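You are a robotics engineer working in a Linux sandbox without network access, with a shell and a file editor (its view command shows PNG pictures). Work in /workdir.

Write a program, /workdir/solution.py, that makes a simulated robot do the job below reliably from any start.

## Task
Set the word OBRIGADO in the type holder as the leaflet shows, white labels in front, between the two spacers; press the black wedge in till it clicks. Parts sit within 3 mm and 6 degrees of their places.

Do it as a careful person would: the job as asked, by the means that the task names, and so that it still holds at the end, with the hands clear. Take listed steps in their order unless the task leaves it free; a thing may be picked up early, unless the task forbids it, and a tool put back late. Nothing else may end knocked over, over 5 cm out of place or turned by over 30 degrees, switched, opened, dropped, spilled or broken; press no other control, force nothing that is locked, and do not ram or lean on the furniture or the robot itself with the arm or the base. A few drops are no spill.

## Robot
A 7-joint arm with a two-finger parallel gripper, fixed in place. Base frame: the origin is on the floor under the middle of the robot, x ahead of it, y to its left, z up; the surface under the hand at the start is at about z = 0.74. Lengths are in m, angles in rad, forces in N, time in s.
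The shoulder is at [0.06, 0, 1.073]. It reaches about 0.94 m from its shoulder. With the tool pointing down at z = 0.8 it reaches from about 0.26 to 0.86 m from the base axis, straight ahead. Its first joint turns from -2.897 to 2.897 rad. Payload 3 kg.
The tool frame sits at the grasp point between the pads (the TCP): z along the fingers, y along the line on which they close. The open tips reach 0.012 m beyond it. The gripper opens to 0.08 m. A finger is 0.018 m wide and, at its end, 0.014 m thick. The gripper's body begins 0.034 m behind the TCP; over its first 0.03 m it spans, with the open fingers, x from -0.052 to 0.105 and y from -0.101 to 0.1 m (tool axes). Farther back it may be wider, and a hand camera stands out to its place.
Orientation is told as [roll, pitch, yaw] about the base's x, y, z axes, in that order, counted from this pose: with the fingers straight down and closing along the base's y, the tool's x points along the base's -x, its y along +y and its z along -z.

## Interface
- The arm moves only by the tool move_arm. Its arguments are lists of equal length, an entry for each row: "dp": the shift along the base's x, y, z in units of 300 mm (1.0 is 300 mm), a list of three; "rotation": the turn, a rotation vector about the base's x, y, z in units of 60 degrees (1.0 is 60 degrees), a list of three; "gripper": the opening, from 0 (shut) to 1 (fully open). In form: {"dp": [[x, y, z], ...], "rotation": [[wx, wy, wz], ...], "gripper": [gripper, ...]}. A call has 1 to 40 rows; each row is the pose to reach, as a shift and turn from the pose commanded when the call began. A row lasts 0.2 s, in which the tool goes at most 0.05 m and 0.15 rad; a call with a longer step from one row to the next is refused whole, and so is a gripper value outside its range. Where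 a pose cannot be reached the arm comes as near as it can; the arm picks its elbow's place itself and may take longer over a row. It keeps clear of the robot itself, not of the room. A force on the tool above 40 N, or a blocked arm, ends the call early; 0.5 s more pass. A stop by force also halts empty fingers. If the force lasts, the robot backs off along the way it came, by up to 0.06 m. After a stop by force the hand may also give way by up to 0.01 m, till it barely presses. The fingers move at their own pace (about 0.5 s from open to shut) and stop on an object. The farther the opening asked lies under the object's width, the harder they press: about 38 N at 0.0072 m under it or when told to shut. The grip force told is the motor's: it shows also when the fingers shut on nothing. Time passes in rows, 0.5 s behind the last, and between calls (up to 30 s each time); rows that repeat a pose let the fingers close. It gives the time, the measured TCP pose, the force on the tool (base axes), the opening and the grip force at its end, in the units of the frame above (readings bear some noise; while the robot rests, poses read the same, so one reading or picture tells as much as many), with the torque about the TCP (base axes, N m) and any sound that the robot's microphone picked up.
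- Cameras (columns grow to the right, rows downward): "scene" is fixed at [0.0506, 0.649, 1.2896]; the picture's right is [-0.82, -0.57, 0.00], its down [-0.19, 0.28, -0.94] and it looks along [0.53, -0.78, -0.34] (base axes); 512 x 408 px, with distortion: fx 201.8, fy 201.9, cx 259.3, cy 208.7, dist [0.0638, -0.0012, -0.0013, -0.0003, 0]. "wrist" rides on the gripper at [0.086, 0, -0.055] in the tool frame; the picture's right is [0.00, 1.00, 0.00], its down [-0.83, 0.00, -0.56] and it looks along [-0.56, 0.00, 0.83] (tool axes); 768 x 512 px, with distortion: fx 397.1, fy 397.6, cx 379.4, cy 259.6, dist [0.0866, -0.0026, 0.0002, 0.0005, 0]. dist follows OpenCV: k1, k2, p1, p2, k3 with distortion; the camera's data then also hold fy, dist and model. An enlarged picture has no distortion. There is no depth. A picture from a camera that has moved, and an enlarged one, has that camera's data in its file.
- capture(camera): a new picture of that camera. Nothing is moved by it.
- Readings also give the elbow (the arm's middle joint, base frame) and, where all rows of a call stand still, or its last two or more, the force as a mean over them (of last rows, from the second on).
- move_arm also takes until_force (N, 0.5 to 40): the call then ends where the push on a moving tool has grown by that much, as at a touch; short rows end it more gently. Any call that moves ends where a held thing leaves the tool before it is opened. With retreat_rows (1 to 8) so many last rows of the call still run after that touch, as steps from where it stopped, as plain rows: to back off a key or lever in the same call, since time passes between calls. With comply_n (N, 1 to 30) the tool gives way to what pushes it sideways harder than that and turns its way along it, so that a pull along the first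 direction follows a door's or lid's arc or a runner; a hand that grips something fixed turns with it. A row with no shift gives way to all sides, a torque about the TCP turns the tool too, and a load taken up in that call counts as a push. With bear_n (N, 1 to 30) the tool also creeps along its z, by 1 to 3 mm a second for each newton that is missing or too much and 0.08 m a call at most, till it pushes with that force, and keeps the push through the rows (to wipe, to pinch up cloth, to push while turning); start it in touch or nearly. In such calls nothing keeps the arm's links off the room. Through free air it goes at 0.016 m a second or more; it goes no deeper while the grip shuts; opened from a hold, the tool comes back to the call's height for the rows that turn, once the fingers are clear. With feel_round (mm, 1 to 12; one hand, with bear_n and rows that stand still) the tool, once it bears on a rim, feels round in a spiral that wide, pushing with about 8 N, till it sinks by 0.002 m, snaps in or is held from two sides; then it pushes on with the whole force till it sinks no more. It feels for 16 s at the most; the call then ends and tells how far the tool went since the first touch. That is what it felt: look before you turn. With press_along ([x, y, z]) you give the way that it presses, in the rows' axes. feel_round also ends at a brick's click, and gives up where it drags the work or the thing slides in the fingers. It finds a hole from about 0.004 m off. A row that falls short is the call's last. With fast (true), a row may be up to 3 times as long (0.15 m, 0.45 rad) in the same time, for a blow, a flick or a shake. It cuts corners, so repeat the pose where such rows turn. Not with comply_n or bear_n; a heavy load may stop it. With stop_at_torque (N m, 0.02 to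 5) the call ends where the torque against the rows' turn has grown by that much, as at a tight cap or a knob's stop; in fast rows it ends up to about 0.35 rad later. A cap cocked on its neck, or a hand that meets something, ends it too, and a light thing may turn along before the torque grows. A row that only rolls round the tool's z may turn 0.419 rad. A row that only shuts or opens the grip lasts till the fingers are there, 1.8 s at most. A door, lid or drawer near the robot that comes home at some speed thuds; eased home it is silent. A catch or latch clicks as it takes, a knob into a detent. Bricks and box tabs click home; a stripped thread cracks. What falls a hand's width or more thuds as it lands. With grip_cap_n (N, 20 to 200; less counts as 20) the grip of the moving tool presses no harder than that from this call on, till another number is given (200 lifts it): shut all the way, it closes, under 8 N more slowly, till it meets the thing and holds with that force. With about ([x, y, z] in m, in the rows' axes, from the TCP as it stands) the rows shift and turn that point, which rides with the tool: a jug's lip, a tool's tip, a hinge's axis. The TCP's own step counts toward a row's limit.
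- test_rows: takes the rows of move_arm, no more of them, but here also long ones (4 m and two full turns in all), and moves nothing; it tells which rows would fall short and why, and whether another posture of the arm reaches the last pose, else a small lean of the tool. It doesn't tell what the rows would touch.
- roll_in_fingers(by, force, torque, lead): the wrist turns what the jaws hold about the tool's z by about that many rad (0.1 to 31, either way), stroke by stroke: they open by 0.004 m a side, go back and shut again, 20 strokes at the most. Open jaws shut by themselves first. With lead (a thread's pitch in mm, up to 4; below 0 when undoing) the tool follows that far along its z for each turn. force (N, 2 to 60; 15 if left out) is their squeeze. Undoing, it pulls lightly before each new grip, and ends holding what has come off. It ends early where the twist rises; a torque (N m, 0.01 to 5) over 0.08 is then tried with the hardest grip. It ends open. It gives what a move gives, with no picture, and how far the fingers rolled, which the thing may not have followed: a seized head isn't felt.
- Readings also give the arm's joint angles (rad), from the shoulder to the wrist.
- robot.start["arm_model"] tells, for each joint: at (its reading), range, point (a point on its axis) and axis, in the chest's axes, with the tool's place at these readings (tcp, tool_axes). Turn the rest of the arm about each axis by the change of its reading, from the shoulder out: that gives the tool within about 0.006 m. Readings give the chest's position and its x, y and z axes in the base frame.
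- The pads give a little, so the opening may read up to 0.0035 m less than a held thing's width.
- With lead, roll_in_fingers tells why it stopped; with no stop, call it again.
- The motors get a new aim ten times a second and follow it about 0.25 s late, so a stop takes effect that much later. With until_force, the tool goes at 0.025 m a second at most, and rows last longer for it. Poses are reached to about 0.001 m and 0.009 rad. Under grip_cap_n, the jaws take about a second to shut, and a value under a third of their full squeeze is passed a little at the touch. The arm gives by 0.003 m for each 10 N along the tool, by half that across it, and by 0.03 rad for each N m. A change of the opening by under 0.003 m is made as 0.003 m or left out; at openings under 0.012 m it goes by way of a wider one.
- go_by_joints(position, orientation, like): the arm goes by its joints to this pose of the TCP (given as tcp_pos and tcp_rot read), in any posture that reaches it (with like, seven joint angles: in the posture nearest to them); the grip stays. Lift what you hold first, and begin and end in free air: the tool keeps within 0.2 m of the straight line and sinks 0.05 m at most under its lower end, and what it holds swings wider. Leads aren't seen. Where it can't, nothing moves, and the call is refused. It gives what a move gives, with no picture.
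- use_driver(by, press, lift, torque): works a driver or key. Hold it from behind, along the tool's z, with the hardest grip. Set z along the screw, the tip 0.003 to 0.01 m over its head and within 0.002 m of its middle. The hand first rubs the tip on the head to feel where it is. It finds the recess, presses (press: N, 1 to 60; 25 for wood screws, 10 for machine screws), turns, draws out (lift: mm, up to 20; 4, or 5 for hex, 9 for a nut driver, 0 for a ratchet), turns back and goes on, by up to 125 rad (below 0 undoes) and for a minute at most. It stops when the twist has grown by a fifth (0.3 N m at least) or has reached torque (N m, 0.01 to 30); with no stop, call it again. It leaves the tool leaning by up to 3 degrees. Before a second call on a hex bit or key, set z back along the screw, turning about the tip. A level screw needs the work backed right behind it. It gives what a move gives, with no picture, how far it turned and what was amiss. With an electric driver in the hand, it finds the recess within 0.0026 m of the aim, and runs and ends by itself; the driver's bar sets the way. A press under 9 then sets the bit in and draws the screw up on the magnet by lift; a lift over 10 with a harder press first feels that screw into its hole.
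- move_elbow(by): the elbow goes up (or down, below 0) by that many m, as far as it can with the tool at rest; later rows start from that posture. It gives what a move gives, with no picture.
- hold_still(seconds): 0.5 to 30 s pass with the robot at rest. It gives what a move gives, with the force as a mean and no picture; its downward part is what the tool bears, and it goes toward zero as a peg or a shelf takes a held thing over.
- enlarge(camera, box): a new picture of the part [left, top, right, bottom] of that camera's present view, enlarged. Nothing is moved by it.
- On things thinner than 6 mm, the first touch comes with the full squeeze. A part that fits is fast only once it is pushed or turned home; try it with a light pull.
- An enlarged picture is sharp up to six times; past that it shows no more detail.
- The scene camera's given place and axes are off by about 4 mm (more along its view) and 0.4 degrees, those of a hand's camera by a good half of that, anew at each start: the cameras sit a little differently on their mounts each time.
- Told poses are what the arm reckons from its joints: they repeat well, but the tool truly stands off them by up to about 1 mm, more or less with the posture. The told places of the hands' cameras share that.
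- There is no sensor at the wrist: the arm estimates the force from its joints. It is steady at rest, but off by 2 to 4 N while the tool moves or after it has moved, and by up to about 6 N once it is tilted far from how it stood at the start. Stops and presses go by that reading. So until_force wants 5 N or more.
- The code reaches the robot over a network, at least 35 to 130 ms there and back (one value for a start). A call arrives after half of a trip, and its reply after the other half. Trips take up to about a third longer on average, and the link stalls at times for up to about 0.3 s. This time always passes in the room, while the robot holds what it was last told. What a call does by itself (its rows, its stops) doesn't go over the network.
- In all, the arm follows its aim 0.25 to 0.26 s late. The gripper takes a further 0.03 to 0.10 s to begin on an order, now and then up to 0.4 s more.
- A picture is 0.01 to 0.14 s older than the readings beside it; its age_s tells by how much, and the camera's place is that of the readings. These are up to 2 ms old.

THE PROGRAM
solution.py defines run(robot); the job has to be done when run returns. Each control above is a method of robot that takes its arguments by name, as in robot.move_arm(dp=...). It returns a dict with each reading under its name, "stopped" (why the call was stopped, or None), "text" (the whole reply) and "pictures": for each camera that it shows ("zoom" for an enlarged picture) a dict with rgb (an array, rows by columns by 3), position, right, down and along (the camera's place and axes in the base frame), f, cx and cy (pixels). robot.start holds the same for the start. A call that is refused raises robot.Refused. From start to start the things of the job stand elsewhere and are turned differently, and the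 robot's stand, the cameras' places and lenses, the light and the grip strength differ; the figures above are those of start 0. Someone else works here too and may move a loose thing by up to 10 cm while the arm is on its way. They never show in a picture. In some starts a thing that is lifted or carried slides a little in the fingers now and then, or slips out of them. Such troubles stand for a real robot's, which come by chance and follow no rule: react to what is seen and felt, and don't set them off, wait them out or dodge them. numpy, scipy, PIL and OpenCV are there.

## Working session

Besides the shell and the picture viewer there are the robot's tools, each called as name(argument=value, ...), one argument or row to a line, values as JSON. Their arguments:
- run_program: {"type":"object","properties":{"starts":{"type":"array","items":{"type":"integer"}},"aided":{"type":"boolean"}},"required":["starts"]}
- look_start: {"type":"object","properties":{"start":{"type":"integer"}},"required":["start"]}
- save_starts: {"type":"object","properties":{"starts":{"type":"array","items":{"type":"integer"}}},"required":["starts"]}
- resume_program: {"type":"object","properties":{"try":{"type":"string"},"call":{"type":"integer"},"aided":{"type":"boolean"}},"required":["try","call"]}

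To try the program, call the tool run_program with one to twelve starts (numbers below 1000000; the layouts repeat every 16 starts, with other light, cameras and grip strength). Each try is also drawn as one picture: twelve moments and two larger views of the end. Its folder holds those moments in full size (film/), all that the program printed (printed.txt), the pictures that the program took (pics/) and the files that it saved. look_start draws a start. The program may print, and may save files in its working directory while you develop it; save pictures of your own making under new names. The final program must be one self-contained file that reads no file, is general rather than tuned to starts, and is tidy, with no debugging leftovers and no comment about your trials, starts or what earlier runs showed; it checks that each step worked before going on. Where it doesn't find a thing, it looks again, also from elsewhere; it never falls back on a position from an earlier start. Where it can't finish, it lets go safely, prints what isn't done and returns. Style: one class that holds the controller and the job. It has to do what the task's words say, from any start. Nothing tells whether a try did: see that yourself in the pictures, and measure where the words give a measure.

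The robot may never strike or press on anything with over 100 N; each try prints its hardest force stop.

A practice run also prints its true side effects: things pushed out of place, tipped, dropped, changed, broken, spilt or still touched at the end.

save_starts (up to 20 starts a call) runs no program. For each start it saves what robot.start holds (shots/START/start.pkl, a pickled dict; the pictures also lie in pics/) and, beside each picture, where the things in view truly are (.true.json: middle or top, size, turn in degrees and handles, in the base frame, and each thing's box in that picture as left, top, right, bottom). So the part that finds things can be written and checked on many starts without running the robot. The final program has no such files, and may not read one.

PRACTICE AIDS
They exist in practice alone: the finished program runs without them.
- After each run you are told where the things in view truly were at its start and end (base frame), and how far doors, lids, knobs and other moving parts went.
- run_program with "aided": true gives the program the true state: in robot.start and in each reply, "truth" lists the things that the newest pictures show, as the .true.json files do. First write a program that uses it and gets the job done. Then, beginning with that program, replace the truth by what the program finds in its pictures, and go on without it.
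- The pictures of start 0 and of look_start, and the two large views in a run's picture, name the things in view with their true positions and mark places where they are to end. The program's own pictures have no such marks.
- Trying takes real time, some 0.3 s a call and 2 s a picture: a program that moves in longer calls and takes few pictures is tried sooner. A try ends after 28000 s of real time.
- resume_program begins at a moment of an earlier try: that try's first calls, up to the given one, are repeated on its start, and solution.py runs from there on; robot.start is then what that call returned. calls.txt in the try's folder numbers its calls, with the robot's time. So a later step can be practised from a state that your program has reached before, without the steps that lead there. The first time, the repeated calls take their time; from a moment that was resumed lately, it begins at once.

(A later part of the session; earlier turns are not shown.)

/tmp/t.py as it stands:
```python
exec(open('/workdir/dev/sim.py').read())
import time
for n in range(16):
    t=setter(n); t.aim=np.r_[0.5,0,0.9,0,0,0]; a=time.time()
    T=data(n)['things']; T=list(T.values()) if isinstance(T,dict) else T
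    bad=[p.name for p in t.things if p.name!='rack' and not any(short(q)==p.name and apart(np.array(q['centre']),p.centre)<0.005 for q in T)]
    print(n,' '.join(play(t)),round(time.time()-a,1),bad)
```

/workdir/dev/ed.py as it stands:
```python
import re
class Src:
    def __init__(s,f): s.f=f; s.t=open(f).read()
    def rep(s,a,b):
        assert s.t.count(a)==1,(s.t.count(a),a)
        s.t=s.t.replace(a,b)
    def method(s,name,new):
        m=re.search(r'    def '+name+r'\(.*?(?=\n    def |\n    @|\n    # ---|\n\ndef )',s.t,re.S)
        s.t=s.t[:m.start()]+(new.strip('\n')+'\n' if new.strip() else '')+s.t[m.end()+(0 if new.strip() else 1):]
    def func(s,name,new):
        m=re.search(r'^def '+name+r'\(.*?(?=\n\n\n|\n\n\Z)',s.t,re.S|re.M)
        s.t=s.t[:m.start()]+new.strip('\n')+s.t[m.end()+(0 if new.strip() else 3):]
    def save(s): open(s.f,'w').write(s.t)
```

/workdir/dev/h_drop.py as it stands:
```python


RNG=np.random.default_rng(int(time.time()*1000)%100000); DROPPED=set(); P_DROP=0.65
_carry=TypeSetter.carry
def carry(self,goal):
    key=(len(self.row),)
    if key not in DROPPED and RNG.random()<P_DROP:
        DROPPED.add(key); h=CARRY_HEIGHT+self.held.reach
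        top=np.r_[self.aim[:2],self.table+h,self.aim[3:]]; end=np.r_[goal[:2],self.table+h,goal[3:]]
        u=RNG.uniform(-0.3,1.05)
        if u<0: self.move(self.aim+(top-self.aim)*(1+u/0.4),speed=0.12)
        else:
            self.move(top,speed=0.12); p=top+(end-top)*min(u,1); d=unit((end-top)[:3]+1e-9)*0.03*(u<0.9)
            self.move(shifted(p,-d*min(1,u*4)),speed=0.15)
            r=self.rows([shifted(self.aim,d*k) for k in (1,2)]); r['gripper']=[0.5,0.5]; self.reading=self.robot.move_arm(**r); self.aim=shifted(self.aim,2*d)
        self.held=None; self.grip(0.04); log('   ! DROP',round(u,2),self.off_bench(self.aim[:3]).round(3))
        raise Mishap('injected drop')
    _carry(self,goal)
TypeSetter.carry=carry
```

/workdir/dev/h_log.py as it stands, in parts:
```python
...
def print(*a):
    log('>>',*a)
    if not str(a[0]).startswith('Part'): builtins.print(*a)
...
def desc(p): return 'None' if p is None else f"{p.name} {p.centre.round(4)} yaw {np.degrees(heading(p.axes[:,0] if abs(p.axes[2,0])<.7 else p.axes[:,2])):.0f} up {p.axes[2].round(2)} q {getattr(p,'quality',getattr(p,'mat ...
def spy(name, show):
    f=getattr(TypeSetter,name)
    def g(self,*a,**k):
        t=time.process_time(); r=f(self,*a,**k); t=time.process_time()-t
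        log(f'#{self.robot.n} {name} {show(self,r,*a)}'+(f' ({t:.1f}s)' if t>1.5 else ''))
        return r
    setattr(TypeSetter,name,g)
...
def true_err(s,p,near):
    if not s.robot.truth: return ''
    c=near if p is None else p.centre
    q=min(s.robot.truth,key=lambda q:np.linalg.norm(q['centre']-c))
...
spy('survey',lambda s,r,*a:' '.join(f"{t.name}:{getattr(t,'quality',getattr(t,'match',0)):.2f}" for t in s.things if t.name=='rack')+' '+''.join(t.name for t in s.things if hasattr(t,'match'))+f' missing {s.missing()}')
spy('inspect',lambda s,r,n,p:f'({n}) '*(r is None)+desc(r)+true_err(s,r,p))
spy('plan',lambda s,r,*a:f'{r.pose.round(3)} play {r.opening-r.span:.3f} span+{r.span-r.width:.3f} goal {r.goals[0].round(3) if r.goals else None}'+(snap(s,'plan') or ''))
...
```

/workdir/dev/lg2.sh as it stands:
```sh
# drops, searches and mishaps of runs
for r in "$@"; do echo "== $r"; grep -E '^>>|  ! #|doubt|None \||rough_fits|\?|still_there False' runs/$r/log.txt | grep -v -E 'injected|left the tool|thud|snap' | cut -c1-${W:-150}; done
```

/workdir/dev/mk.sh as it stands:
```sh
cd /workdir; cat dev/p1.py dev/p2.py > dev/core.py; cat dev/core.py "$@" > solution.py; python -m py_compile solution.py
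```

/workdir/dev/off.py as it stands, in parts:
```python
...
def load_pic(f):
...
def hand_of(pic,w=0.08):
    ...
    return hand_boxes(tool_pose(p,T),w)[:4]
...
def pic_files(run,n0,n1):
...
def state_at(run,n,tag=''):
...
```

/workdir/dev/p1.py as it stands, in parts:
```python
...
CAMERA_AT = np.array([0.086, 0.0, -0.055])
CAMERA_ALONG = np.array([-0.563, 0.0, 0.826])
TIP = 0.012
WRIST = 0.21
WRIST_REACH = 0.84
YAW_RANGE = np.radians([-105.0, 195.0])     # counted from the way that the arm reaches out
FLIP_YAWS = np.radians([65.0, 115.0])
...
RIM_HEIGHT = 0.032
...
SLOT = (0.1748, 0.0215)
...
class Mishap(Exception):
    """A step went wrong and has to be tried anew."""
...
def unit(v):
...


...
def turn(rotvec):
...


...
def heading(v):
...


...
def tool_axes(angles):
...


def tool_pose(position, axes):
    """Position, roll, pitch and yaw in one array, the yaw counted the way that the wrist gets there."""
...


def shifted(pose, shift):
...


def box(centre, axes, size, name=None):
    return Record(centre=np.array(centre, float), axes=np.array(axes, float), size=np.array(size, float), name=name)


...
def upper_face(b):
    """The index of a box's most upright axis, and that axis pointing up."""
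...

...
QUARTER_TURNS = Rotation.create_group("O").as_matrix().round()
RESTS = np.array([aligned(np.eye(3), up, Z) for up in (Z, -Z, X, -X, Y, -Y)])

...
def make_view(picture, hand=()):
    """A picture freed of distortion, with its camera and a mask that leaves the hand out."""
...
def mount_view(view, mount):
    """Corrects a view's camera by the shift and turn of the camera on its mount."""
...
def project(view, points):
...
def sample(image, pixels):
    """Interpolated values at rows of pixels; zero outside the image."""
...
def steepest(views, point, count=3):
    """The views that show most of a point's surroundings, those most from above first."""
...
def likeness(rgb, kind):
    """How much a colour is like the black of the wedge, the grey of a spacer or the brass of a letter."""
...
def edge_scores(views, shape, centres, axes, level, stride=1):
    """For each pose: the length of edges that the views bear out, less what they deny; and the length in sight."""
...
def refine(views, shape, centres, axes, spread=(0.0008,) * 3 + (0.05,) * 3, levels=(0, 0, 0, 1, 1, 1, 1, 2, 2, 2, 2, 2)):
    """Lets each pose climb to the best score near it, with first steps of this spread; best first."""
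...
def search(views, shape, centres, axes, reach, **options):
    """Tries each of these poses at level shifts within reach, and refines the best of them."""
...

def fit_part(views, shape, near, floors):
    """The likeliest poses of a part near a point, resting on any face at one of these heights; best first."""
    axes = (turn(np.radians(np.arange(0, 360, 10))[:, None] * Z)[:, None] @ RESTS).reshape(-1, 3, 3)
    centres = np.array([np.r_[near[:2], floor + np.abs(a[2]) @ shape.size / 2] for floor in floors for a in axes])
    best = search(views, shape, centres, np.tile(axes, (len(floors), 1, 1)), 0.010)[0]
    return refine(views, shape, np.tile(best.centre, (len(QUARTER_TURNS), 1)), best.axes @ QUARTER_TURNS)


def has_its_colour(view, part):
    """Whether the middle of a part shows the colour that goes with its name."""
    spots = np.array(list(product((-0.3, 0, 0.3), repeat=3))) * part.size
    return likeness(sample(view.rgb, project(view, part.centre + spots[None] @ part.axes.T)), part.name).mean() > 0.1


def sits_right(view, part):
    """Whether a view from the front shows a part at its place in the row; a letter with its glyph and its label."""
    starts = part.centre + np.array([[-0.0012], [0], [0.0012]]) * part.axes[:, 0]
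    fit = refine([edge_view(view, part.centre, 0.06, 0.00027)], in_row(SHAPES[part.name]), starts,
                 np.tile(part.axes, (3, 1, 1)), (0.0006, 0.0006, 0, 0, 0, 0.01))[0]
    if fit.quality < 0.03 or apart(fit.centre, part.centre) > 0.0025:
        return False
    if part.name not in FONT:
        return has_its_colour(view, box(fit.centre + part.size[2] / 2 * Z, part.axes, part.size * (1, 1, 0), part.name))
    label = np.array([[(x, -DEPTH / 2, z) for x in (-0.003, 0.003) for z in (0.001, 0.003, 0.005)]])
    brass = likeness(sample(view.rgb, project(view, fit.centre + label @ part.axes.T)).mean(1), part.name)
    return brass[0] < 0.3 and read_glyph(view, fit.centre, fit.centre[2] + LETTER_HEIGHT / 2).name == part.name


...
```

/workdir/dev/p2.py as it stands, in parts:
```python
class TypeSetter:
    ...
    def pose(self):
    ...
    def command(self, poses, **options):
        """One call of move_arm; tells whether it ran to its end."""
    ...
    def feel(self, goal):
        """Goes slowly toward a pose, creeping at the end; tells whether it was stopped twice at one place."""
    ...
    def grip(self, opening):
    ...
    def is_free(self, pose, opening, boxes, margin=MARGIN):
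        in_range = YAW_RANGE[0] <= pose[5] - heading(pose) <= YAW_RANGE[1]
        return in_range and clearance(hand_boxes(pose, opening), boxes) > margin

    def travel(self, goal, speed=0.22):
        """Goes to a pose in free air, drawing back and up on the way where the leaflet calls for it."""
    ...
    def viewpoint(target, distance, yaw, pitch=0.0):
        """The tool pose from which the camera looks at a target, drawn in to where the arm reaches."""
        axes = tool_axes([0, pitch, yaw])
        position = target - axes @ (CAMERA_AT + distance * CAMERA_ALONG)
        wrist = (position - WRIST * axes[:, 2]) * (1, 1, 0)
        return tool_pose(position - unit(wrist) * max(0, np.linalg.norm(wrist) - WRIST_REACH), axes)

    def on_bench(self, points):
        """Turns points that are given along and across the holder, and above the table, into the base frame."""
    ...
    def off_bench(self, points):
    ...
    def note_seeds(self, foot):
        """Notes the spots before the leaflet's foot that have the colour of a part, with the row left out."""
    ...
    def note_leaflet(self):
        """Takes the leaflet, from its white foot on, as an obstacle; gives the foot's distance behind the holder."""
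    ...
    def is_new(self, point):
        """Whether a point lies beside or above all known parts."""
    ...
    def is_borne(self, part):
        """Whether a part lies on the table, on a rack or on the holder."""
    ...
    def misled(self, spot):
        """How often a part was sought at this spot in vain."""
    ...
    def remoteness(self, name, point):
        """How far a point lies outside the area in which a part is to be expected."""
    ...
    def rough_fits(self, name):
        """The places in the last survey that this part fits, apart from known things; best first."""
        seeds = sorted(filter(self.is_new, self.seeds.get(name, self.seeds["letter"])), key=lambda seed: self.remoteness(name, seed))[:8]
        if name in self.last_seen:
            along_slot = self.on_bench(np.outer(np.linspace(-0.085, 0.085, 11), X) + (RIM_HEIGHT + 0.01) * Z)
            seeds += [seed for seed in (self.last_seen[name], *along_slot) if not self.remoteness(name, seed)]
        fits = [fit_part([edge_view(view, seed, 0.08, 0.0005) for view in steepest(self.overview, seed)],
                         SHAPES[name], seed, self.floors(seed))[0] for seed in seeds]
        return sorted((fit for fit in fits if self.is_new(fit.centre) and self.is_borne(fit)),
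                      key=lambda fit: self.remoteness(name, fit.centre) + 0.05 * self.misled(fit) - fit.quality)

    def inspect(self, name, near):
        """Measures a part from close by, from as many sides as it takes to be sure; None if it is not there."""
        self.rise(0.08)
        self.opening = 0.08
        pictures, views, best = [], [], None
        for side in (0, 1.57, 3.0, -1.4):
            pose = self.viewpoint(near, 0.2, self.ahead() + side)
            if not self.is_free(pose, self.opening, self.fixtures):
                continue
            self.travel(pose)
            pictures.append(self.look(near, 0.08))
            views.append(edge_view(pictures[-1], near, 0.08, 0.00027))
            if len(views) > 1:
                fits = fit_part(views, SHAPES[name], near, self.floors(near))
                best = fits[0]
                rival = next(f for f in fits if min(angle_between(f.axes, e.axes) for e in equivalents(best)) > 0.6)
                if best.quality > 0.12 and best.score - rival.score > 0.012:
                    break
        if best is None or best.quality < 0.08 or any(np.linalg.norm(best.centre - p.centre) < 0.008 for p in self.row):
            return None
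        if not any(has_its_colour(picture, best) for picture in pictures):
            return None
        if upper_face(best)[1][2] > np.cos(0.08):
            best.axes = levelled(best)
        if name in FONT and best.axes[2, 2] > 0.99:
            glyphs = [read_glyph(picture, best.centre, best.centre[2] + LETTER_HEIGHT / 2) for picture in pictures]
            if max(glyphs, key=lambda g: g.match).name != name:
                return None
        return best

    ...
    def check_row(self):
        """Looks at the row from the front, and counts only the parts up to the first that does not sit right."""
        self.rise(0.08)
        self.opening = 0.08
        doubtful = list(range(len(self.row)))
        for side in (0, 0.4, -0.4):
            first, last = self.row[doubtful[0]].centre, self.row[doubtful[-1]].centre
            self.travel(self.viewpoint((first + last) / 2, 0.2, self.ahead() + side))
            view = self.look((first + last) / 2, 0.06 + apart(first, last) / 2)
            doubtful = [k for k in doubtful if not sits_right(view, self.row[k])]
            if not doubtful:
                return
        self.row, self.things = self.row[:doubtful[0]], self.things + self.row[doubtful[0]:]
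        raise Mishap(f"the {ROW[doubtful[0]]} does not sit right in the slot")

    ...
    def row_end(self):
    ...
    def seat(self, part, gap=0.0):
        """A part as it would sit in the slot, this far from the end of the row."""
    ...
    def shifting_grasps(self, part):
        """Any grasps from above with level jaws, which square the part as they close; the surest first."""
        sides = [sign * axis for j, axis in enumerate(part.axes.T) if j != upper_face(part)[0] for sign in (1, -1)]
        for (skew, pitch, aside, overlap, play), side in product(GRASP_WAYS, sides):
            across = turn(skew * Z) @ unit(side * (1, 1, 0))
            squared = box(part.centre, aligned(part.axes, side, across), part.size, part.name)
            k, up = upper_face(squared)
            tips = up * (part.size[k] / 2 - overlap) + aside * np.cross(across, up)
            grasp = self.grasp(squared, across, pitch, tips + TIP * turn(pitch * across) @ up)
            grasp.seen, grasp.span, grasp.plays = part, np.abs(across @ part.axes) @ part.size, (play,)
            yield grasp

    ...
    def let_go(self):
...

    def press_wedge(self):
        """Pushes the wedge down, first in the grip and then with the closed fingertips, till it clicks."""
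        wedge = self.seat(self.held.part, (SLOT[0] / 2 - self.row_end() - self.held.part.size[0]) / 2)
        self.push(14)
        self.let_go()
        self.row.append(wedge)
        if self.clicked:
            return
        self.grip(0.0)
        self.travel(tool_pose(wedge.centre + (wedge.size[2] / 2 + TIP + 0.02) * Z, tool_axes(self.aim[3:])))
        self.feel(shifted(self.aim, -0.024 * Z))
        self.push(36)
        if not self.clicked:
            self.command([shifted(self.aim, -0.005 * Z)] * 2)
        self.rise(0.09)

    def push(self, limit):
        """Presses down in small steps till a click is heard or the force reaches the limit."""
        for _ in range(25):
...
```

```bash
cd /workdir && cat > /tmp/e4.py <<'EOF'
exec(open('dev/ed.py').read())
s=Src('dev/p1.py')
s.func('fit_part','''
def fit_part(views, shape, near, floors):
    """The likeliest poses of a part near a point, flat or tilted, at about one of these heights; best first."""
    axes = (turn(np.radians(np.arange(0, 360, 10))[:, None] * Z)[:, None] @ RESTS).reshape(-1, 3, 3)
    centres = np.array([np.r_[near[:2], floor + np.abs(a[2]) @ shape.size / 2] for floor in floors for a in axes])
    flat = search(views, shape, centres, np.tile(axes, (len(floors), 1, 1)), 0.010)[0]
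    centres = np.r_[near[:2], np.mean(floors) + 0.012] + np.random.default_rng(0).uniform(-0.009, 0.009, (len(ANY_TURNS), 3))
    chosen = np.argsort(-edge_scores(views, shape, centres, ANY_TURNS, 0, 3)[0])[:120]
    rough = refine(views, shape, centres[chosen], ANY_TURNS[chosen], (0.002,) * 3 + (0.2,) * 3, (0,) * 6)[:8]
    tilted = refine(views, shape, np.array([fit.centre for fit in rough]), np.array([fit.axes for fit in rough]))[0]
    best = max(flat, tilted, key=lambda fit: fit.score)
    return refine(views, shape, np.tile(best.centre, (len(QUARTER_TURNS), 1)), best.axes @ QUARTER_TURNS)
''')
s.rep('''RESTS = np.array''','''ANY_TURNS = Rotation.random(8000, 0).as_matrix()
RESTS = np.array''')
s.func('has_its_colour','''
def colour_match(view, part):
    """How much the middle of a part shows the colour that goes with its name."""
    spots = np.array(list(product((-0.3, 0, 0.3), repeat=3))) * part.size
    return likeness(sample(view.rgb, project(view, part.centre + spots[None] @ part.axes.T)), part.name).mean()
''')
s.rep("return has_its_colour(view, box(fit.centre + part.size[2] / 2 * Z, part.axes, part.size * (1, 1, 0), part.name))","return colour_match(view, box(fit.centre + part.size[2] / 2 * Z, part.axes, part.size * (1, 1, 0), part.name)) > 0.1")
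s.save()
s=Src('dev/p2.py')
s.rep("if not any(has_its_colour(picture, best) for picture in pictures):","if max(colour_match(picture, best) for picture in pictures) < 0.1:")
s.rep('''            along_slot = self.on_bench(np.outer(np.linspace(-0.085, 0.085, 11), X) + (RIM_HEIGHT + 0.01) * Z)
            seeds += [seed for seed in (self.last_seen[name], *along_slot) if not self.remoteness(name, seed)]''','''            line = self.on_bench(np.outer(self.row_end() + 0.011 + 0.017 * np.arange(-10, 10), X) + (RIM_HEIGHT + 0.01) * Z)
            seeds += [seed for seed in (self.last_seen[name], *filter(self.is_over_holder, line)) if not self.remoteness(name, seed)]''')
s.save()
EOF
python /tmp/e4.py && sh dev/mk.sh dev/h_log.py dev/h_drop.py && cat > dev/rank.py <<'EOF'
exec(open('/workdir/dev/off.py').read())
import sys,os
out=[]
for run in sys.argv[2:]:
    S,T=pickle.load(open(f'/workdir/runs/{run}/state.pkl','rb'))
    log=open(f'/workdir/runs/{run}/log.txt').read().split('\n')
    surveys=[int(l.split()[0][1:]) for l in log if ' survey ' in l]
    count={}
    for n,tag in S:
        if not tag.startswith('rough'): continue
        name=tag.split()[1]; m=max(s for s in surveys if s<=n)
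        t,_=state_at(run,n,tag)
        if name not in t.last_seen and name in ('spacer','wedge') and m!=surveys[0]: continue
        count[name]=count.get(name,0)+1
        if count[name]>2: continue
        t.decoys=[]
        fs=[f for f in pic_files(run,0,m) if 'wrist' in f][-6:]
        t.overview=[mount_view(make_view(load_pic(f),hand_of(load_pic(f))),t.mount) for f in fs]
        t.note_seeds(t.note_leaflet())
        tr=[np.array(q['centre']) for k in T if m-12<=k<=m for q in T[k] if q['name'].split()[1].lower()==name.lower() and 'type' in q['name']]
        fits=t.rough_fits(name)
        rows=[(f.quality,np.mean([colour_match(v,f) for v in steepest(t.overview,f.centre)]),t.remoteness(name,f.centre),any(np.linalg.norm(f.centre-c)<0.006 for c in tr),t.off_bench(f.centre)) for f in fits]
        out.append((run,n,name,rows))
pickle.dump(out,open(sys.argv[1],'wb'))
EOF
(python dev/rank.py /tmp/r1.pkl 026_start1 026_start5 026_start6 026_start9 027_start2 &  python dev/rank.py /tmp/r2.pkl 027_start3 027_start7 027_start10 027_start11 027_start13; wait) && python - <<'EOF'
import pickle,numpy as np
for run,n,name,rows in pickle.load(open('/tmp/r1.pkl','rb'))+pickle.load(open('/tmp/r2.pkl','rb')):
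    tr=[r for r in rows if r[3]]; fa=[r for r in rows if not r[3]]
    print(run[4:],n,name,'T',' '.join(f'{r[0]:.2f}/{r[1]:.2f}' for r in tr[:2]),'F',' '.join(f'{r[0]:.2f}/{r[1]:.2f}'+'r'*int(r[2]>0.02) for r in fa[:4]))
EOF
```

```text
start1 31 spacer T 0.41/0.57 0.19/0.65 F 0.07/0.22 0.01/0.52 0.11/0.55r 0.00/0.48
start1 39 wedge T 0.24/0.70 F 0.15/0.19 0.10/0.37 0.06/0.17 0.05/0.55
start1 93 O T 0.22/0.59 F 0.05/0.12 -0.04/0.06 -0.05/0.06r -0.09/0.14r
start1 383 D T 0.18/0.51 F 0.04/0.16 0.02/0.17 0.00/0.21 0.00/0.21
start1 471 O T 0.30/0.36 F -0.02/0.11 0.04/0.17r -0.01/0.06r -0.07/0.04
start1 580 wedge T 0.24/0.72 0.24/0.71 F 0.15/0.30 0.13/0.11 0.07/0.15 0.02/0.66
start5 32 spacer T 0.32/0.72 0.26/0.65 F 0.24/0.82r 0.11/0.18 0.17/0.58r 0.05/0.65
start5 40 wedge T 0.16/0.76 F 0.09/0.33 0.09/0.71 0.06/0.58 0.05/0.57
start5 71 spacer T 0.30/0.61 0.29/0.61 F 0.06/0.63 0.03/0.46 0.03/0.53 0.03/0.46
start5 286 A T 0.18/0.27 0.18/0.27 F 0.15/0.11r 0.06/0.17 0.04/0.23r 0.01/0.04r
start5 355 D T 0.23/0.41 0.23/0.41 F 0.03/0.22 -0.00/0.04 -0.00/0.19 -0.00/0.14
start5 440 O T 0.21/0.39 0.20/0.38 F 0.11/0.04r 0.06/0.18r -0.02/0.04r 0.02/0.20r
start5 549 wedge T 0.17/0.81 0.16/0.81 F 0.12/0.60 0.10/0.41 0.03/0.46 -0.02/0.64r
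start6 31 spacer T 0.26/0.59 0.20/0.74 F 0.20/0.91r 0.06/0.18 0.03/0.20 -0.03/0.54
start6 39 wedge T 0.21/0.45 F 0.14/0.28 0.14/0.34 0.12/0.31 0.09/0.30
start6 69 spacer T 0.20/0.77 0.19/0.77 F 0.12/0.19r 0.03/0.09r 0.10/0.69r -0.05/0.31r
start6 212 R T 0.09/0.56 F 0.34/0.13r 0.08/0.00 0.03/0.00 0.03/0.00
start6 302 I T 0.22/0.32 F 0.04/0.28 0.01/0.28 -0.05/0.08 0.06/0.14r
start6 457 A T 0.14/0.41 F 0.15/0.16r 0.04/0.19 0.09/0.19r 0.03/0.24
start6 558 D T  F 0.18/0.52 0.09/0.26 0.08/0.23 0.04/0.19
start6 743 wedge T 0.25/0.73 0.24/0.73 F 0.14/0.41r 0.11/0.11r 0.12/0.29r 0.10/0.29r
start9 31 spacer T 0.22/0.49 0.21/0.47 F 0.20/0.71r 0.06/0.18 0.05/0.49 0.04/0.44
start9 39 wedge T 0.20/0.57 F 0.18/0.52 0.06/0.62 0.05/0.38 0.01/0.64
start9 208 G T 0.18/0.29 F 0.11/0.17 0.04/0.12 0.09/0.07r -0.00/0.14
start9 395 O T 0.20/0.46 F -0.02/0.07 0.04/0.15r 0.00/0.09r -0.17/0.01
start2 32 spacer T 0.26/0.60 0.23/0.62 F 0.20/0.75r 0.10/0.75 0.04/0.20 0.01/0.17
start2 40 wedge T 0.20/0.93 F 0.10/0.41 0.07/0.10 0.20/0.20r 0.03/0.62
start2 95 O T 0.17/0.41 F 0.14/0.07 0.03/0.07r -0.05/0.06 -0.02/0.26r
start2 192 B T  F 0.13/0.08 0.04/0.21r -0.03/0.21 -0.01/0.12r
start2 236 B T  F 0.51/0.28r 0.10/0.30 0.08/0.14 0.05/0.22
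start2 270 A T 0.17/0.29 F 0.07/0.14 0.01/0.10 -0.01/0.43
start3 32 spacer T 0.26/0.69 F 0.30/0.51 0.14/0.19 0.16/0.56r -0.01/0.00
start3 40 wedge T 0.14/0.86 F 0.19/0.04r 0.06/0.34 0.19/0.30r 0.05/0.51
start3 155 R T 0.18/0.63 F -0.08/0.08 0.12/0.07r -0.04/0.08r -0.14/0.08
start3 264 G T 0.21/0.45 F 0.07/0.00 0.13/0.21r 0.00/0.24 -0.01/0.00
start3 375 D T 0.07/0.48 F 0.07/0.22 0.07/0.28 0.06/0.28 0.02/0.24
start3 423 D T 0.10/0.40 F 0.11/0.30 0.11/0.30 0.02/0.23 0.00/0.22
start7 32 spacer T 0.24/0.67 0.20/0.60 F 0.21/0.76r 0.07/0.17 0.16/0.71r 0.05/0.21
start7 40 wedge T 0.19/0.90 F 0.14/0.34 0.12/0.15 0.12/0.07 0.07/0.34
start7 68 spacer T 0.21/0.57 0.20/0.57 F 0.18/0.85r 0.10/0.50 0.17/0.79r 0.07/0.45
start7 281 R T 0.15/0.59 F 0.12/0.00 0.08/0.42 0.04/0.00 -0.02/0.34
start7 380 I T 0.34/0.39 F 0.04/0.25 0.03/0.25 -0.00/0.23 0.02/0.13r
start7 469 G T 0.19/0.44 F 0.12/0.20r 0.11/0.21r -0.02/0.30 -0.01/0.15
start7 559 A T 0.18/0.49 F 0.29/0.30 0.14/0.19 0.08/0.21 0.05/0.22
start7 652 D T 0.14/0.54 F 0.40/0.02r 0.05/0.28 0.05/0.29 0.04/0.23
start7 829 wedge T 0.24/0.76 0.23/0.77 F 0.16/0.38r 0.15/0.52r 0.05/0.38r -0.02/0.58r
start10 31 spacer T 0.26/0.82 0.23/0.79 F 0.07/0.22 0.16/0.69r 0.04/0.21 -0.02/0.50
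start10 39 wedge T 0.19/0.81 F 0.15/0.33 0.09/0.27 0.14/0.04r 0.06/0.60
start10 70 spacer T  F 0.25/0.69 0.17/0.99 0.15/0.76r -0.01/0.11
start10 411 G T 0.23/0.70 F 0.11/0.17r 0.06/0.19r 0.00/0.11 0.04/0.29r
start10 589 D T 0.22/0.41 F 0.03/0.26 0.00/0.26 -0.00/0.21 -0.01/0.21
start10 786 wedge T 0.26/0.79 0.26/0.79 F 0.09/0.26r 0.08/0.33r 0.03/0.56r -0.00/0.48r
start11 32 spacer T 0.24/0.48 0.16/0.49 F 0.22/0.90r 0.09/0.16 0.05/0.63 0.02/0.23
start11 40 wedge T 0.15/0.89 F 0.17/0.03r 0.10/0.33 0.07/0.32 0.02/0.49
start11 125 B T 0.14/0.42 F 0.11/0.16r -0.02/0.07 -0.04/0.21 0.04/0.18r
start11 219 R T 0.13/0.42 F 0.01/0.12 -0.06/0.03 -0.04/0.07r -0.07/0.17r
start11 267 R T 0.09/0.41 F -0.04/0.12 -0.01/0.08r -0.15/0.02 -0.05/0.14r
start13 31 spacer T 0.29/0.57 F 0.30/0.43 0.22/0.87r 0.17/0.87r 0.06/0.22
start13 39 wedge T 0.17/0.92 F 0.18/0.58 0.10/0.74 0.14/0.07r 0.18/0.61r
start13 63 spacer T 0.28/0.46 F 0.06/0.44r 0.12/0.00r 0.14/0.11r -0.00/0.14r
start13 171 O T  F 0.21/0.36 0.20/0.36 0.40/0.07r -0.02/0.10
start13 260 B T  F 0.40/0.08r 0.19/0.42 0.18/0.42 0.05/0.20
start13 397 I T  F 0.17/0.65 0.12/0.39 0.11/0.39 0.05/0.26
start13 493 G T  F 0.40/0.04r 0.07/0.48 0.06/0.28 0.01/0.34
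start13 593 A T  F 0.40/0.10 0.17/0.36 0.17/0.36 0.15/0.62
start13 689 D T  F 0.40/0.11r 0.22/0.37 0.21/0.37 0.11/0.40
start13 909 wedge T  F 0.18/0.48r 0.06/0.61 0.07/0.31r 0.05/0.74r
```

```bash
cd /workdir && grep -n -E 'spacer|push|check_row s' runs/027_start13/log.txt | tail -14 | cut -c1-230; grep -h 'inspect spacer' runs/026*/log.txt runs/027*/log.txt | grep -v 'tilt 0' | cut -c1-170;  grep -h 'push' runs/026*/log.txt runs/027*/log.txt | cut -c1-100
```

```text
16:#67 inspect spacer [ 0.4892 -0.6939  0.7497] yaw 6 up [-0.  0.  1.] q 0.32 | type spacer d [ 1.2  0.1 -0.3] yaw -174.0 tilt 0
17:#71 inspect spacer [ 0.489  -0.6939  0.7497] yaw 6 up [-0.  0. -1.] q 0.33 | type spacer d [ 1.   0.1 -0.3] yaw -174.0 tilt 0
26:#89 put_down spacer [ 0.1813 -0.4027  0.7499] yaw 24 up [ 0.  0. -1.] q 0.00
27:#94 inspect spacer [ 0.182  -0.4027  0.7502] yaw 24 up [-0. -0. -1.] q 0.24 | type spacer d [1.  0.3 0.2] yaw -156.0 tilt 0
34:#117 survey rack:0.33 rack:0.12 OLUPAREDOGIB missing ['spacer'] (1.6s)
35:#117 rough_fits spacer 0.26 0.08 0.06 -0.02 -0.02 0.19 |  (2.0s)
36:#121 inspect spacer [ 0.2351 -0.4535  0.7501] yaw 12 up [ 0. -0. -1.] q 0.29 | type spacer d [1.1 0.5 0.1] yaw -168.0 tilt 0
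37:#125 inspect spacer [ 0.2351 -0.4533  0.75  ] yaw 12 up [-0.  0.  1.] q 0.29 | type spacer d [1.1 0.7 0. ] yaw -168.0 tilt 0
44:#144 check_row s:0.35[0.3 0.5] min s:0.35[0.3 0.5]
245:#828 inspect spacer [ 0.4094 -0.509   0.7497] yaw -16 up [-0. -0.  1.] q 0.28 | type spacer d [ 1.4 -0.   0.7] yaw 164.0 tilt 0
252:#847 check_row s:0.22[0.3 0.2] min A:0.12[0.2 0.2]
289:#973 push 14 clicked False z 0.7960 F [0.9, 1.5, 15.3]
291:#987 push 36 clicked True z 0.8084 F [1.0, 7.3, 17.3]
292:#990 check_row s:0.19[-0.2  0.7] O:0.21[-0.2  1.2] B:0.16[-0.4  1.2] R:0.18[-0.5  1.1] I:0.15[-0.1  1. ] G:0.21[-0.3  1. ] A:0.17[-0.2  0.2] D:0.20[-0.2  0.2] O:0.18[-0.2  0.6] s:0.24[0.2 0.8] w:0.07[-0.2  0.2]
#76 inspect spacer [0.5844 0.2238 0.7517] yaw -34 up [0.9  0.35 0.25] q 0.23 | type spacer d [-0.6  1.8 -0.3] yaw -90.0 tilt 74
#81 inspect spacer [0.5841 0.2238 0.7519] yaw 146 up [-0.9   0.35 -0.26] q 0.21 | type spacer d [-0.9  1.8 -0.1] yaw -90.0 tilt 74
#104 inspect spacer [0.5843 0.2239 0.7516] yaw -34 up [0.92 0.32 0.22] q 0.16 | type spacer d [-0.7  1.9 -0.4] yaw -90.0 tilt 74
#108 inspect spacer [0.5842 0.2238 0.7516] yaw -34 up [-0.9  -0.35  0.26] q 0.21 | type spacer d [-0.8  1.8 -0.4] yaw -90.0 tilt 74
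#128 inspect spacer [0.4524 0.1005 0.7467] yaw 103 up [ 1. -0. -0.] q 0.26 | type spacer d [-1.6  1.5 -0.3] yaw 103.0 tilt 90
#641 push 14 clicked False z 0.7973 F [-5.8, -0.6, 14.4]
#655 push 36 clicked True z 0.8085 F [-7.3, -1.6, 16.6]
#611 push 14 clicked True z 0.7957 F [-4.1, 0.9, 12.1]
#850 push 14 clicked False z 0.7961 F [-3.2, 0.8, 15.5]
#863 push 36 clicked True z 0.8085 F [-6.7, 0.5, 15.4]
#829 push 14 clicked False z 0.7952 F [-2.7, -1.6, 14.5]
#846 push 36 clicked True z 0.8082 F [-9.9, 0.1, 24.9]
#973 push 14 clicked False z 0.7960 F [0.9, 1.5, 15.3]
#987 push 36 clicked True z 0.8084 F [1.0, 7.3, 17.3]
#872 push 14 clicked True z 0.7941 F [-1.4, 1.7, 9.3]
```

```bash
cd /workdir && grep -l 'tilt 74' runs/027*/log.txt; sed -n '/^#81 /,/^#128 /p' runs/027_start10/log.txt | cut -c1-200; sh dev/lg2.sh 027_start7 027_start10 027_start13 027_start2 027_start3 | grep -v -E 'rough_fits|None' 
```

```text
runs/027_start10/log.txt
#81 inspect spacer [0.5841 0.2238 0.7519] yaw 146 up [-0.9   0.35 -0.26] q 0.21 | type spacer d [-0.9  1.8 -0.1] yaw -90.0 tilt 74
#82 plan [0.586 0.227 0.761 0.    0.373 0.979] play 0.014 span+0.005 goal [0.452 0.101 0.756 0.    0.    0.22 ]
#84 still_there True q 0.26 [ 0.5 -0.5  0. ]
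>> Part 1: the hand met something on its way down.
#100 survey rack:0.20 rack:0.19 GDORIOBAPULE missing ['spacer']
#100 rough_fits spacer 0.21* 0.21* 0.07 0.01 0.10 -0.01 | [-0.121 -0.007  0.013] t74 (2.9s)
#104 inspect spacer [0.5843 0.2239 0.7516] yaw -34 up [0.92 0.32 0.22] q 0.16 | type spacer d [-0.7  1.9 -0.4] yaw -90.0 tilt 74
#108 inspect spacer [0.5842 0.2238 0.7516] yaw -34 up [-0.9  -0.35  0.26] q 0.21 | type spacer d [-0.8  1.8 -0.4] yaw -90.0 tilt 74
#109 plan [ 0.582  0.226  0.761  0.    -0.028 -0.695] play 0.014 span+0.005 goal [0.452 0.101 0.756 0.    0.25  1.79 ]
#112 still_there True q 0.25 [-0.2 -0.2  0. ]
#116 pick w 0.0195 of 0.0200
#124 put_down spacer [0.4529 0.1007 0.7437] yaw 103 up [-1.  0.  0.] q 0.00
#128 inspect spacer [0.4524 0.1005 0.7467] yaw 103 up [ 1. -0. -0.] q 0.26 | type spacer d [-1.6  1.5 -0.3] yaw 103.0 tilt 90
== 027_start7
>> Part 1: it slipped out of the fingers.
>> Part 4: it slipped out of the fingers.
>> Part 4: it slipped out of the fingers.
>> The word is set and the wedge is in.
== 027_start10
>> Part 1: the hand met something on its way down.
>> The word is set and the wedge is in.
== 027_start13
#50 still_there False q -0.15 [1.4 1.9 0. ]
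>> Part 1: it is no longer where it was seen.
   ? #72 would fall short: row 3, 4, 5, 6, 7, 8 (row 3: the arm is stretched; short by 0.013 m and 0.017 rad; no clear posture reaches the last pose f
   ? #73 would fall short: row 3, 4, 5, 6, 7, 8 (row 3: the arm is stretched; short by 0.013 m and 0.314 rad; another posture of the arm reaches the l
   ? #74 would fall short: row 3, 4, 5, 6, 7, 8 (row 3: the arm is stretched; short by 0.015 m and 0.419 rad; another posture of the arm reaches the l
   ? #75 would fall short: row 3, 4, 5, 6, 7, 8 (row 3: the arm is stretched; short by 0.015 m and 0.017 rad; another posture of the arm reaches the l
   ? #76 would fall short: row 1, 2, 3, 4, 5, 6, 7, 8, 9 (row 1: the arm is stretched; short by 0.008 m and 0.192 rad; another posture of the arm reac
   ? #276 would fall short: row 4, 5, 6, 7, 8 (row 4: the arm is stretched; short by 0.006 m and 0.122 rad; another posture of the arm reaches the las
>> The word is set and the wedge is in.
== 027_start2
>> Not done: no loose B was found. Still to set: B, R, I, G, A, D, O, spacer, wedge.
== 027_start3
>> Not done: no loose D was found. Still to set: D, O, spacer, wedge.
```

```bash
cd /workdir && cat > /tmp/e5.py <<'EOF'
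exec(open('dev/ed.py').read())
s=Src('dev/p1.py')
s.rep('''WRIST_REACH = 0.84
''','''SHOULDER = np.array([0.06, 0.0, 1.073])
WRIST_REACH = 0.80                          # from the shoulder, seen from above
''')
s.rep('''def box(centre''','''def stretch(pose):
    """The level way from the shoulder to the wrist."""
    return (pose[:3] - WRIST * tool_axes(pose[3:])[:, 2] - SHOULDER) * (1, 1, 0)


def box(centre''')
s.save()
s=Src('dev/p2.py')
s.rep('''        position = target - axes @ (CAMERA_AT + distance * CAMERA_ALONG)
        wrist = (position - WRIST * axes[:, 2]) * (1, 1, 0)
        return tool_pose(position - unit(wrist) * max(0, np.linalg.norm(wrist) - WRIST_REACH), axes)''','''        pose = tool_pose(target - axes @ (CAMERA_AT + distance * CAMERA_ALONG), axes)
        return shifted(pose, -unit(stretch(pose)) * max(0, np.linalg.norm(stretch(pose)) - WRIST_REACH + 0.02))''')
s.rep('''        in_range = YAW_RANGE[0] <= pose[5] - heading(pose) <= YAW_RANGE[1]
''','''        in_range = YAW_RANGE[0] <= pose[5] - heading(pose) <= YAW_RANGE[1] and np.linalg.norm(stretch(pose)) < WRIST_REACH + 0.015
''')
s.rep('''        return sorted((fit for fit in fits if self.is_new(fit.centre) and self.is_borne(fit)),
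                      key=lambda fit: self.remoteness(name, fit.centre) + 0.05 * self.misled(fit) - fit.quality)
''','''        return sorted((fit for fit in fits if self.is_new(fit.centre) and self.is_borne(fit)), key=self.promise, reverse=True)

    def promise(self, fit):
        """How much speaks for a rough fit: its edges, its colour and its place."""
        colour = np.mean([colour_match(view, fit) for view in steepest(self.overview, fit.centre)])
        return min(fit.quality, 0.25) * colour - 0.6 * self.remoteness(fit.name, fit.centre) - 0.03 * self.misled(fit)
''')
s.rep("tips = up * (part.size[k] / 2 - overlap) +","tips = up * (part.size[k] / 2 - overlap - 0.008 * abs(side[2])) +")
s.rep('''        sides = [sign * axis for j, axis in enumerate(part.axes.T) if j != upper_face(part)[0] for sign in (1, -1)]''',
      '''        sides = [sign * axis for axis in sorted(part.axes.T, key=lambda axis: abs(axis[2]))[:2] for sign in (1, -1)]''')
s.rep("doubtful = list(range(len(self.row)))","doubtful = [k for k, part in enumerate(self.row) if part.name != \"wedge\"]")
s.method('press_wedge','''
    def press_wedge(self):
        """Pushes the wedge down, first in the grip and then with the closed fingertips, till it clicks."""
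        wedge = self.seat(self.held.part, (SLOT[0] / 2 - self.row_end() - self.held.part.size[0]) / 2)
        self.push(14)
        self.let_go()
        if not self.clicked:
            self.grip(0.0)
            self.travel(tool_pose(wedge.centre + (wedge.size[2] / 2 + TIP + 0.02) * Z, tool_axes(self.aim[3:])))
            self.feel(shifted(self.aim, -0.024 * Z))
            self.push(35)
        if not self.clicked:
            self.command([shifted(self.aim, -0.005 * Z)] * 2)
        if not self.clicked:
            self.things.append(wedge)
            raise Mishap("the wedge did not click")
        self.row.append(wedge)
''')
s.save()
s=Src('dev/h_drop.py')
s.rep("self.held=None; self.grip","self.last_seen[self.held.part.name]=np.r_[self.aim[:2],self.table+0.02]; self.held=None; self.grip")
s.rep("u=RNG.uniform(-0.3,1.05)","u=RNG.uniform(-0.3,1.05) if RNG.random()<0.5 else RNG.uniform(0.8,1.05)")
s.save()
s=Src('dev/h_log.py')
s.rep("spy('inspect',lambda s,r,n,p:f'({n}) '*(r is None)+desc(r)+true_err(s,r,p))","""_fit=fit_part; FIT=[]
def fit_part(v,*a):
    r=_fit(v,*a); FIT[:]=[r[0],len(v)]; return r
spy('inspect',lambda s,r,n,p:(desc(r) if r else f'({n}) None best q {FIT[0].quality:.2f} near {p.round(4)}')+f' v{FIT[1]}'+true_err(s,r or FIT[0],p))""")
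s.rep("t>1.5","t>9")
s.save()
EOF
python /tmp/e5.py && sh dev/mk.sh dev/h_log.py dev/h_drop.py && python /tmp/t.py | tail -4; sed -i 's/None \\|/None/' dev/lg2.sh; cat dev/lg2.sh
```

```text
12 s O B R I G A D O s w~0/0 w~50/0 w 0.2 []
13 s O~0/0 O B R I G A D O s w~0/0 w~50/-0 w 3.1 ['wedge']
14 s~0/0 s O~0/0 O B~0/0 B R I G A D~0/0 D O s w~0/0 w~50/-0 w 0.7 []
15 s O B R I G A~0/0 A D O s w~0/0 w~50/0 w 0.3 []
# drops, searches and mishaps of runs
for r in "$@"; do echo "== $r"; grep -E '^>>|  ! #|doubt|None|rough_fits|\?|still_there False' runs/$r/log.txt | grep -v -E 'injected|left the tool|thud|snap' | cut -c1-${W:-150}; done
```

run_program(
  starts=[2,3,11,12,14],
  aided=true,
)

```text
start 2: the program ran to its end; ended at 1233 s after 726 calls; force stops 0; side effects: none; picture: runs/028_start2/film.png
truly, at the start (base frame, m): type spacer middle [0.551, 0.156, 0.749], turned -75.0 degrees; letter o type middle [0.815, -0.052, 0.76], turned -79.0 degrees; letter b type middle [0.789, 0.284, 0.76], turned -73.0 degrees; letter r type middle [0.76, -0.063, 0.76], turned -79.0 degrees; letter i type middle [0.75, 0.22, 0.76], turned -73.0 degrees; letter g type middle [0.736, 0.267, 0.76], turned -73.0 degrees; letter a type middle [0.775, 0.331, 0.76], turned -73.0 degrees; letter d type middle [0.804, 0.237, 0.76], turned -73.0 degrees; letter o type middle [0.825, -0.1, 0.76], turned -79.0 degrees; type spacer middle [0.533, 0.243, 0.749], turned 68.0 degrees; type wedge middle [0.582, 0.101, 0.748], turned 59.0 degrees; letter e type middle [0.721, 0.314, 0.76], turned -73.0 degrees; light type rack middle [0.762, 0.275, 0.745], turned -73.0 degrees; clear lock plate middle [0.643, 0.515, 0.748], turned -90.0 degrees
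truly, at the end (base frame, m): type spacer middle [0.643, 0.037, 0.774], turned -90.0 degrees; letter o type middle [0.643, 0.164, 0.776], turned -90.0 degrees; letter b type middle [0.643, 0.148, 0.776], turned -90.0 degrees; letter r type middle [0.643, 0.133, 0.776], turned -90.0 degrees; letter i type middle [0.643, 0.12, 0.776], turned -90.0 degrees; letter g type middle [0.643, 0.106, 0.776], turned -90.0 degrees; letter a type middle [0.643, 0.088, 0.776], turned -90.0 degrees; letter d type middle [0.643, 0.07, 0.776], turned -90.0 degrees; letter o type middle [0.643, 0.053, 0.776], turned -90.0 degrees; type spacer middle [0.643, 0.18, 0.774], turned -90.0 degrees; type wedge middle [0.643, 0.021, 0.78], turned 90.0 degrees; letter p type middle [0.75, -0.015, 0.76], turned -79.0 degrees; letter l type middle [0.805, -0.004, 0.76], turned -79.0 degrees; letter e type middle [0.72, 0.314, 0.76], turned -73.0 degrees; light type rack middle [0.76, 0.274, 0.745], turned -73.0 degrees; dark type rack middle [0.787, -0.057, 0.745], turned -79.0 degrees
The word is set and the wedge is in.

start 3: the program ran to its end; ended at 1331 s after 751 calls; force stops 0; side effects: none; picture: runs/028_start3/film.png
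truly, at the start (base frame, m): type spacer middle [0.433, 0.189, 0.749], turned -73.0 degrees; letter o type middle [0.756, -0.118, 0.76], turned -67.0 degrees; letter b type middle [0.725, 0.181, 0.76], turned -91.0 degrees; letter r type middle [0.705, -0.14, 0.76], turned -67.0 degrees; letter i type middle [0.668, 0.133, 0.76], turned -91.0 degrees; letter g type middle [0.669, 0.182, 0.76], turned -91.0 degrees; letter a type middle [0.726, 0.229, 0.76], turned -91.0 degrees; letter d type middle [0.724, 0.132, 0.76], turned -91.0 degrees; letter o type middle [0.776, -0.163, 0.76], turned -67.0 degrees; type spacer middle [0.549, 0.184, 0.749], turned 168.0 degrees; type wedge middle [0.678, -0.006, 0.748], turned 82.0 degrees; letter e type middle [0.67, 0.231, 0.76], turned -91.0 degrees; light type rack middle [0.697, 0.181, 0.745], turned -91.0 degrees; letter p type middle [0.686, -0.095, 0.76], turned -67.0 degrees; letter l type middle [0.737, -0.073, 0.76], turned -67.0 degrees
truly, at the end (base frame, m): type spacer middle [0.593, -0.012, 0.774], turned -90.0 degrees; letter o type middle [0.593, 0.114, 0.776], turned -90.0 degrees; letter b type middle [0.593, 0.098, 0.776], turned -90.0 degrees; letter r type middle [0.593, 0.083, 0.776], turned -90.0 degrees; letter i type middle [0.593, 0.07, 0.776], turned 90.0 degrees; letter g type middle [0.593, 0.056, 0.776], turned -90.0 degrees; letter a type middle [0.593, 0.038, 0.776], turned -90.0 degrees; letter d type middle [0.593, 0.021, 0.776], turned -90.0 degrees; letter o type middle [0.593, 0.004, 0.776], turned 90.0 degrees; type spacer middle [0.593, 0.13, 0.774], turned -90.0 degrees; type wedge middle [0.593, -0.029, 0.78], turned -90.0 degrees; letter p type middle [0.686, -0.095,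 0.76], turned -67.0 degrees; light type rack middle [0.696, 0.181, 0.745], turned -91.0 degrees; letter e type middle [0.669, 0.231, 0.76], turned -91.0 degrees; letter l type middle [0.737, -0.073, 0.76], turned -67.0 degrees; dark type rack middle [0.731, -0.129, 0.745], turned -67.0 degrees
The word is set and the wedge is in.

start 11: the program ran to its end; ended at 1119 s after 655 calls; force stops 0; side effects: none; picture: runs/028_start11/film.png
truly, at the start (base frame, m): type spacer middle [0.528, 0.381, 0.749], turned -128.0 degrees; letter o type middle [0.672, -0.043, 0.76], turned -69.0 degrees; letter b type middle [0.735, 0.267, 0.76], turned -94.0 degrees; letter r type middle [0.62, -0.063, 0.76], turned -69.0 degrees; letter i type middle [0.675, 0.222, 0.76], turned -94.0 degrees; letter g type middle [0.679, 0.271, 0.76], turned -94.0 degrees; letter a type middle [0.738, 0.316, 0.76], turned -94.0 degrees; letter d type middle [0.731, 0.218, 0.76], turned -94.0 degrees; letter o type middle [0.69, -0.089, 0.76], turned -69.0 degrees; type spacer middle [0.564, 0.316, 0.749], turned 145.0 degrees; type wedge middle [0.741, 0.145, 0.748], turned 63.0 degrees; letter p type middle [0.602, -0.017, 0.76], turned -69.0 degrees; letter l type middle [0.654, 0.003, 0.76], turned -69.0 degrees; letter u type middle [0.637, -0.109, 0.76], turned -69.0 degrees; dark type rack middle [0.646, -0.053, 0.745], turned -69.0 degrees; light type rack middle [0.707, 0.269, 0.745], turned -94.0 degrees
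truly, at the end (base frame, m): 
The word is set and the wedge is in.

start 12: the program ran to its end; ended at 2327 s after 1053 calls; force stops 2, the hardest at 44 N; side effects: none; picture: runs/028_start12/film.png
truly, at the start (base frame, m): type spacer middle [0.518, 0.302, 0.749], turned -86.0 degrees; letter o type middle [0.745, 0.098, 0.76], turned -77.0 degrees; letter b type middle [0.732, 0.378, 0.76], turned -85.0 degrees; letter r type middle [0.691, 0.085, 0.76], turned -77.0 degrees; letter i type middle [0.681, 0.324, 0.76], turned -85.0 degrees; letter g type middle [0.676, 0.373, 0.76], turned -85.0 degrees; letter a type middle [0.728, 0.426, 0.76], turned -85.0 degrees; letter d type middle [0.736, 0.329, 0.76], turned -85.0 degrees; letter o type middle [0.756, 0.05, 0.76], turned -77.0 degrees; type spacer middle [0.512, 0.364, 0.749], turned -66.0 degrees; type wedge middle [0.482, 0.17, 0.748], turned -33.0 degrees; letter u type middle [0.702, 0.037, 0.76], turned -77.0 degrees; letter p type middle [0.679, 0.132, 0.76], turned -77.0 degrees; dark type rack middle [0.718, 0.091, 0.745], turned -77.0 degrees
truly, at the end (base frame, m): type spacer middle [0.593, 0.28, 0.774], turned -90.0 degrees; letter o type middle [0.593, 0.264, 0.776], turned -90.0 degrees; letter b type middle [0.593, 0.248, 0.776], turned -90.0 degrees; letter r type middle [0.593, 0.233, 0.776], turned -90.0 degrees; letter i type middle [0.593, 0.22, 0.776], turned -90.0 degrees; letter g type middle [0.594, 0.192, 0.778], turned -97.0 degrees; letter a type middle [0.728, 0.426, 0.76], turned -85.0 degrees; letter d type middle [0.736, 0.329, 0.76], turned -85.0 degrees; letter o type middle [0.756, 0.05, 0.76], turned -77.0 degrees; type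 spacer middle [0.512, 0.364, 0.749], turned -66.0 degrees; type wedge middle [0.482, 0.17, 0.748], turned -33.0 degrees; letter p type middle [0.679, 0.132, 0.76], turned -77.0 degrees; letter u type middle [0.702, 0.037, 0.76], turned -77.0 degrees; letter l type middle [0.734, 0.145, 0.76], turned -77.0 degrees; dark type rack middle [0.718, 0.091, 0.745], turned -77.0 degrees; light type rack middle [0.704, 0.375, 0.745], turned -85.0 degrees
Not done: no loose G was found. Still to set: G, A, D, O, spacer, wedge.

start 14: the program ran to its end; ended at 1490 s after 824 calls; force stops 1, the hardest at 40 N; side effects: none; picture: runs/028_start14/film.png
truly, at the start (base frame, m): type spacer middle [0.553, 0.144, 0.749], turned -56.0 degrees; letter o type middle [0.819, -0.019, 0.76], turned -101.0 degrees; letter b type middle [0.828, 0.191, 0.76], turned -80.0 degrees; letter r type middle [0.764, -0.008, 0.76], turned -101.0 degrees; letter i type middle [0.781, 0.133, 0.76], turned -80.0 degrees; letter g type middle [0.773, 0.181, 0.76], turned -80.0 degrees; letter a type middle [0.819, 0.239, 0.76], turned -80.0 degrees; letter d type middle [0.837, 0.143, 0.76], turned -80.0 degrees; letter o type middle [0.81, -0.067, 0.76], turned -101.0 degrees; type spacer middle [0.703, 0.156, 0.749], turned -98.0 degrees; type wedge middle [0.731, -0.269, 0.748], turned 171.0 degrees
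truly, at the end (base frame, m): type spacer middle [0.643, 0.13, 0.774], turned -90.0 degrees; letter o type middle [0.643, 0.004, 0.776], turned -90.0 degrees; letter b type middle [0.643, 0.098, 0.776], turned -90.0 degrees; letter r type middle [0.643, 0.083, 0.776], turned -90.0 degrees; letter i type middle [0.643, 0.07, 0.776], turned 90.0 degrees; letter g type middle [0.643, 0.056, 0.776], turned -90.0 degrees; letter a type middle [0.643, 0.038, 0.776], turned -90.0 degrees; letter d type middle [0.643, 0.021, 0.776], turned -90.0 degrees; letter o type middle [0.643, 0.114, 0.776], turned -90.0 degrees; type spacer middle [0.643, -0.012, 0.774], turned -89.0 degrees; type wedge middle [0.643, -0.029, 0.78], turned 90.0 degrees; letter p type middle [0.773, 0.04, 0.76], turned -101.0 degrees; letter u type middle [0.755, -0.056, 0.76], turned -101.0 degrees; dark type rack middle [0.792, -0.013, 0.745], turned -101.0 degrees; letter l type middle [0.828, 0.03, 0.76], turned -101.0 degrees; letter e type middle [0.764, 0.229, 0.76], turned -80.0 degrees
The word is set and the wedge is in.
```

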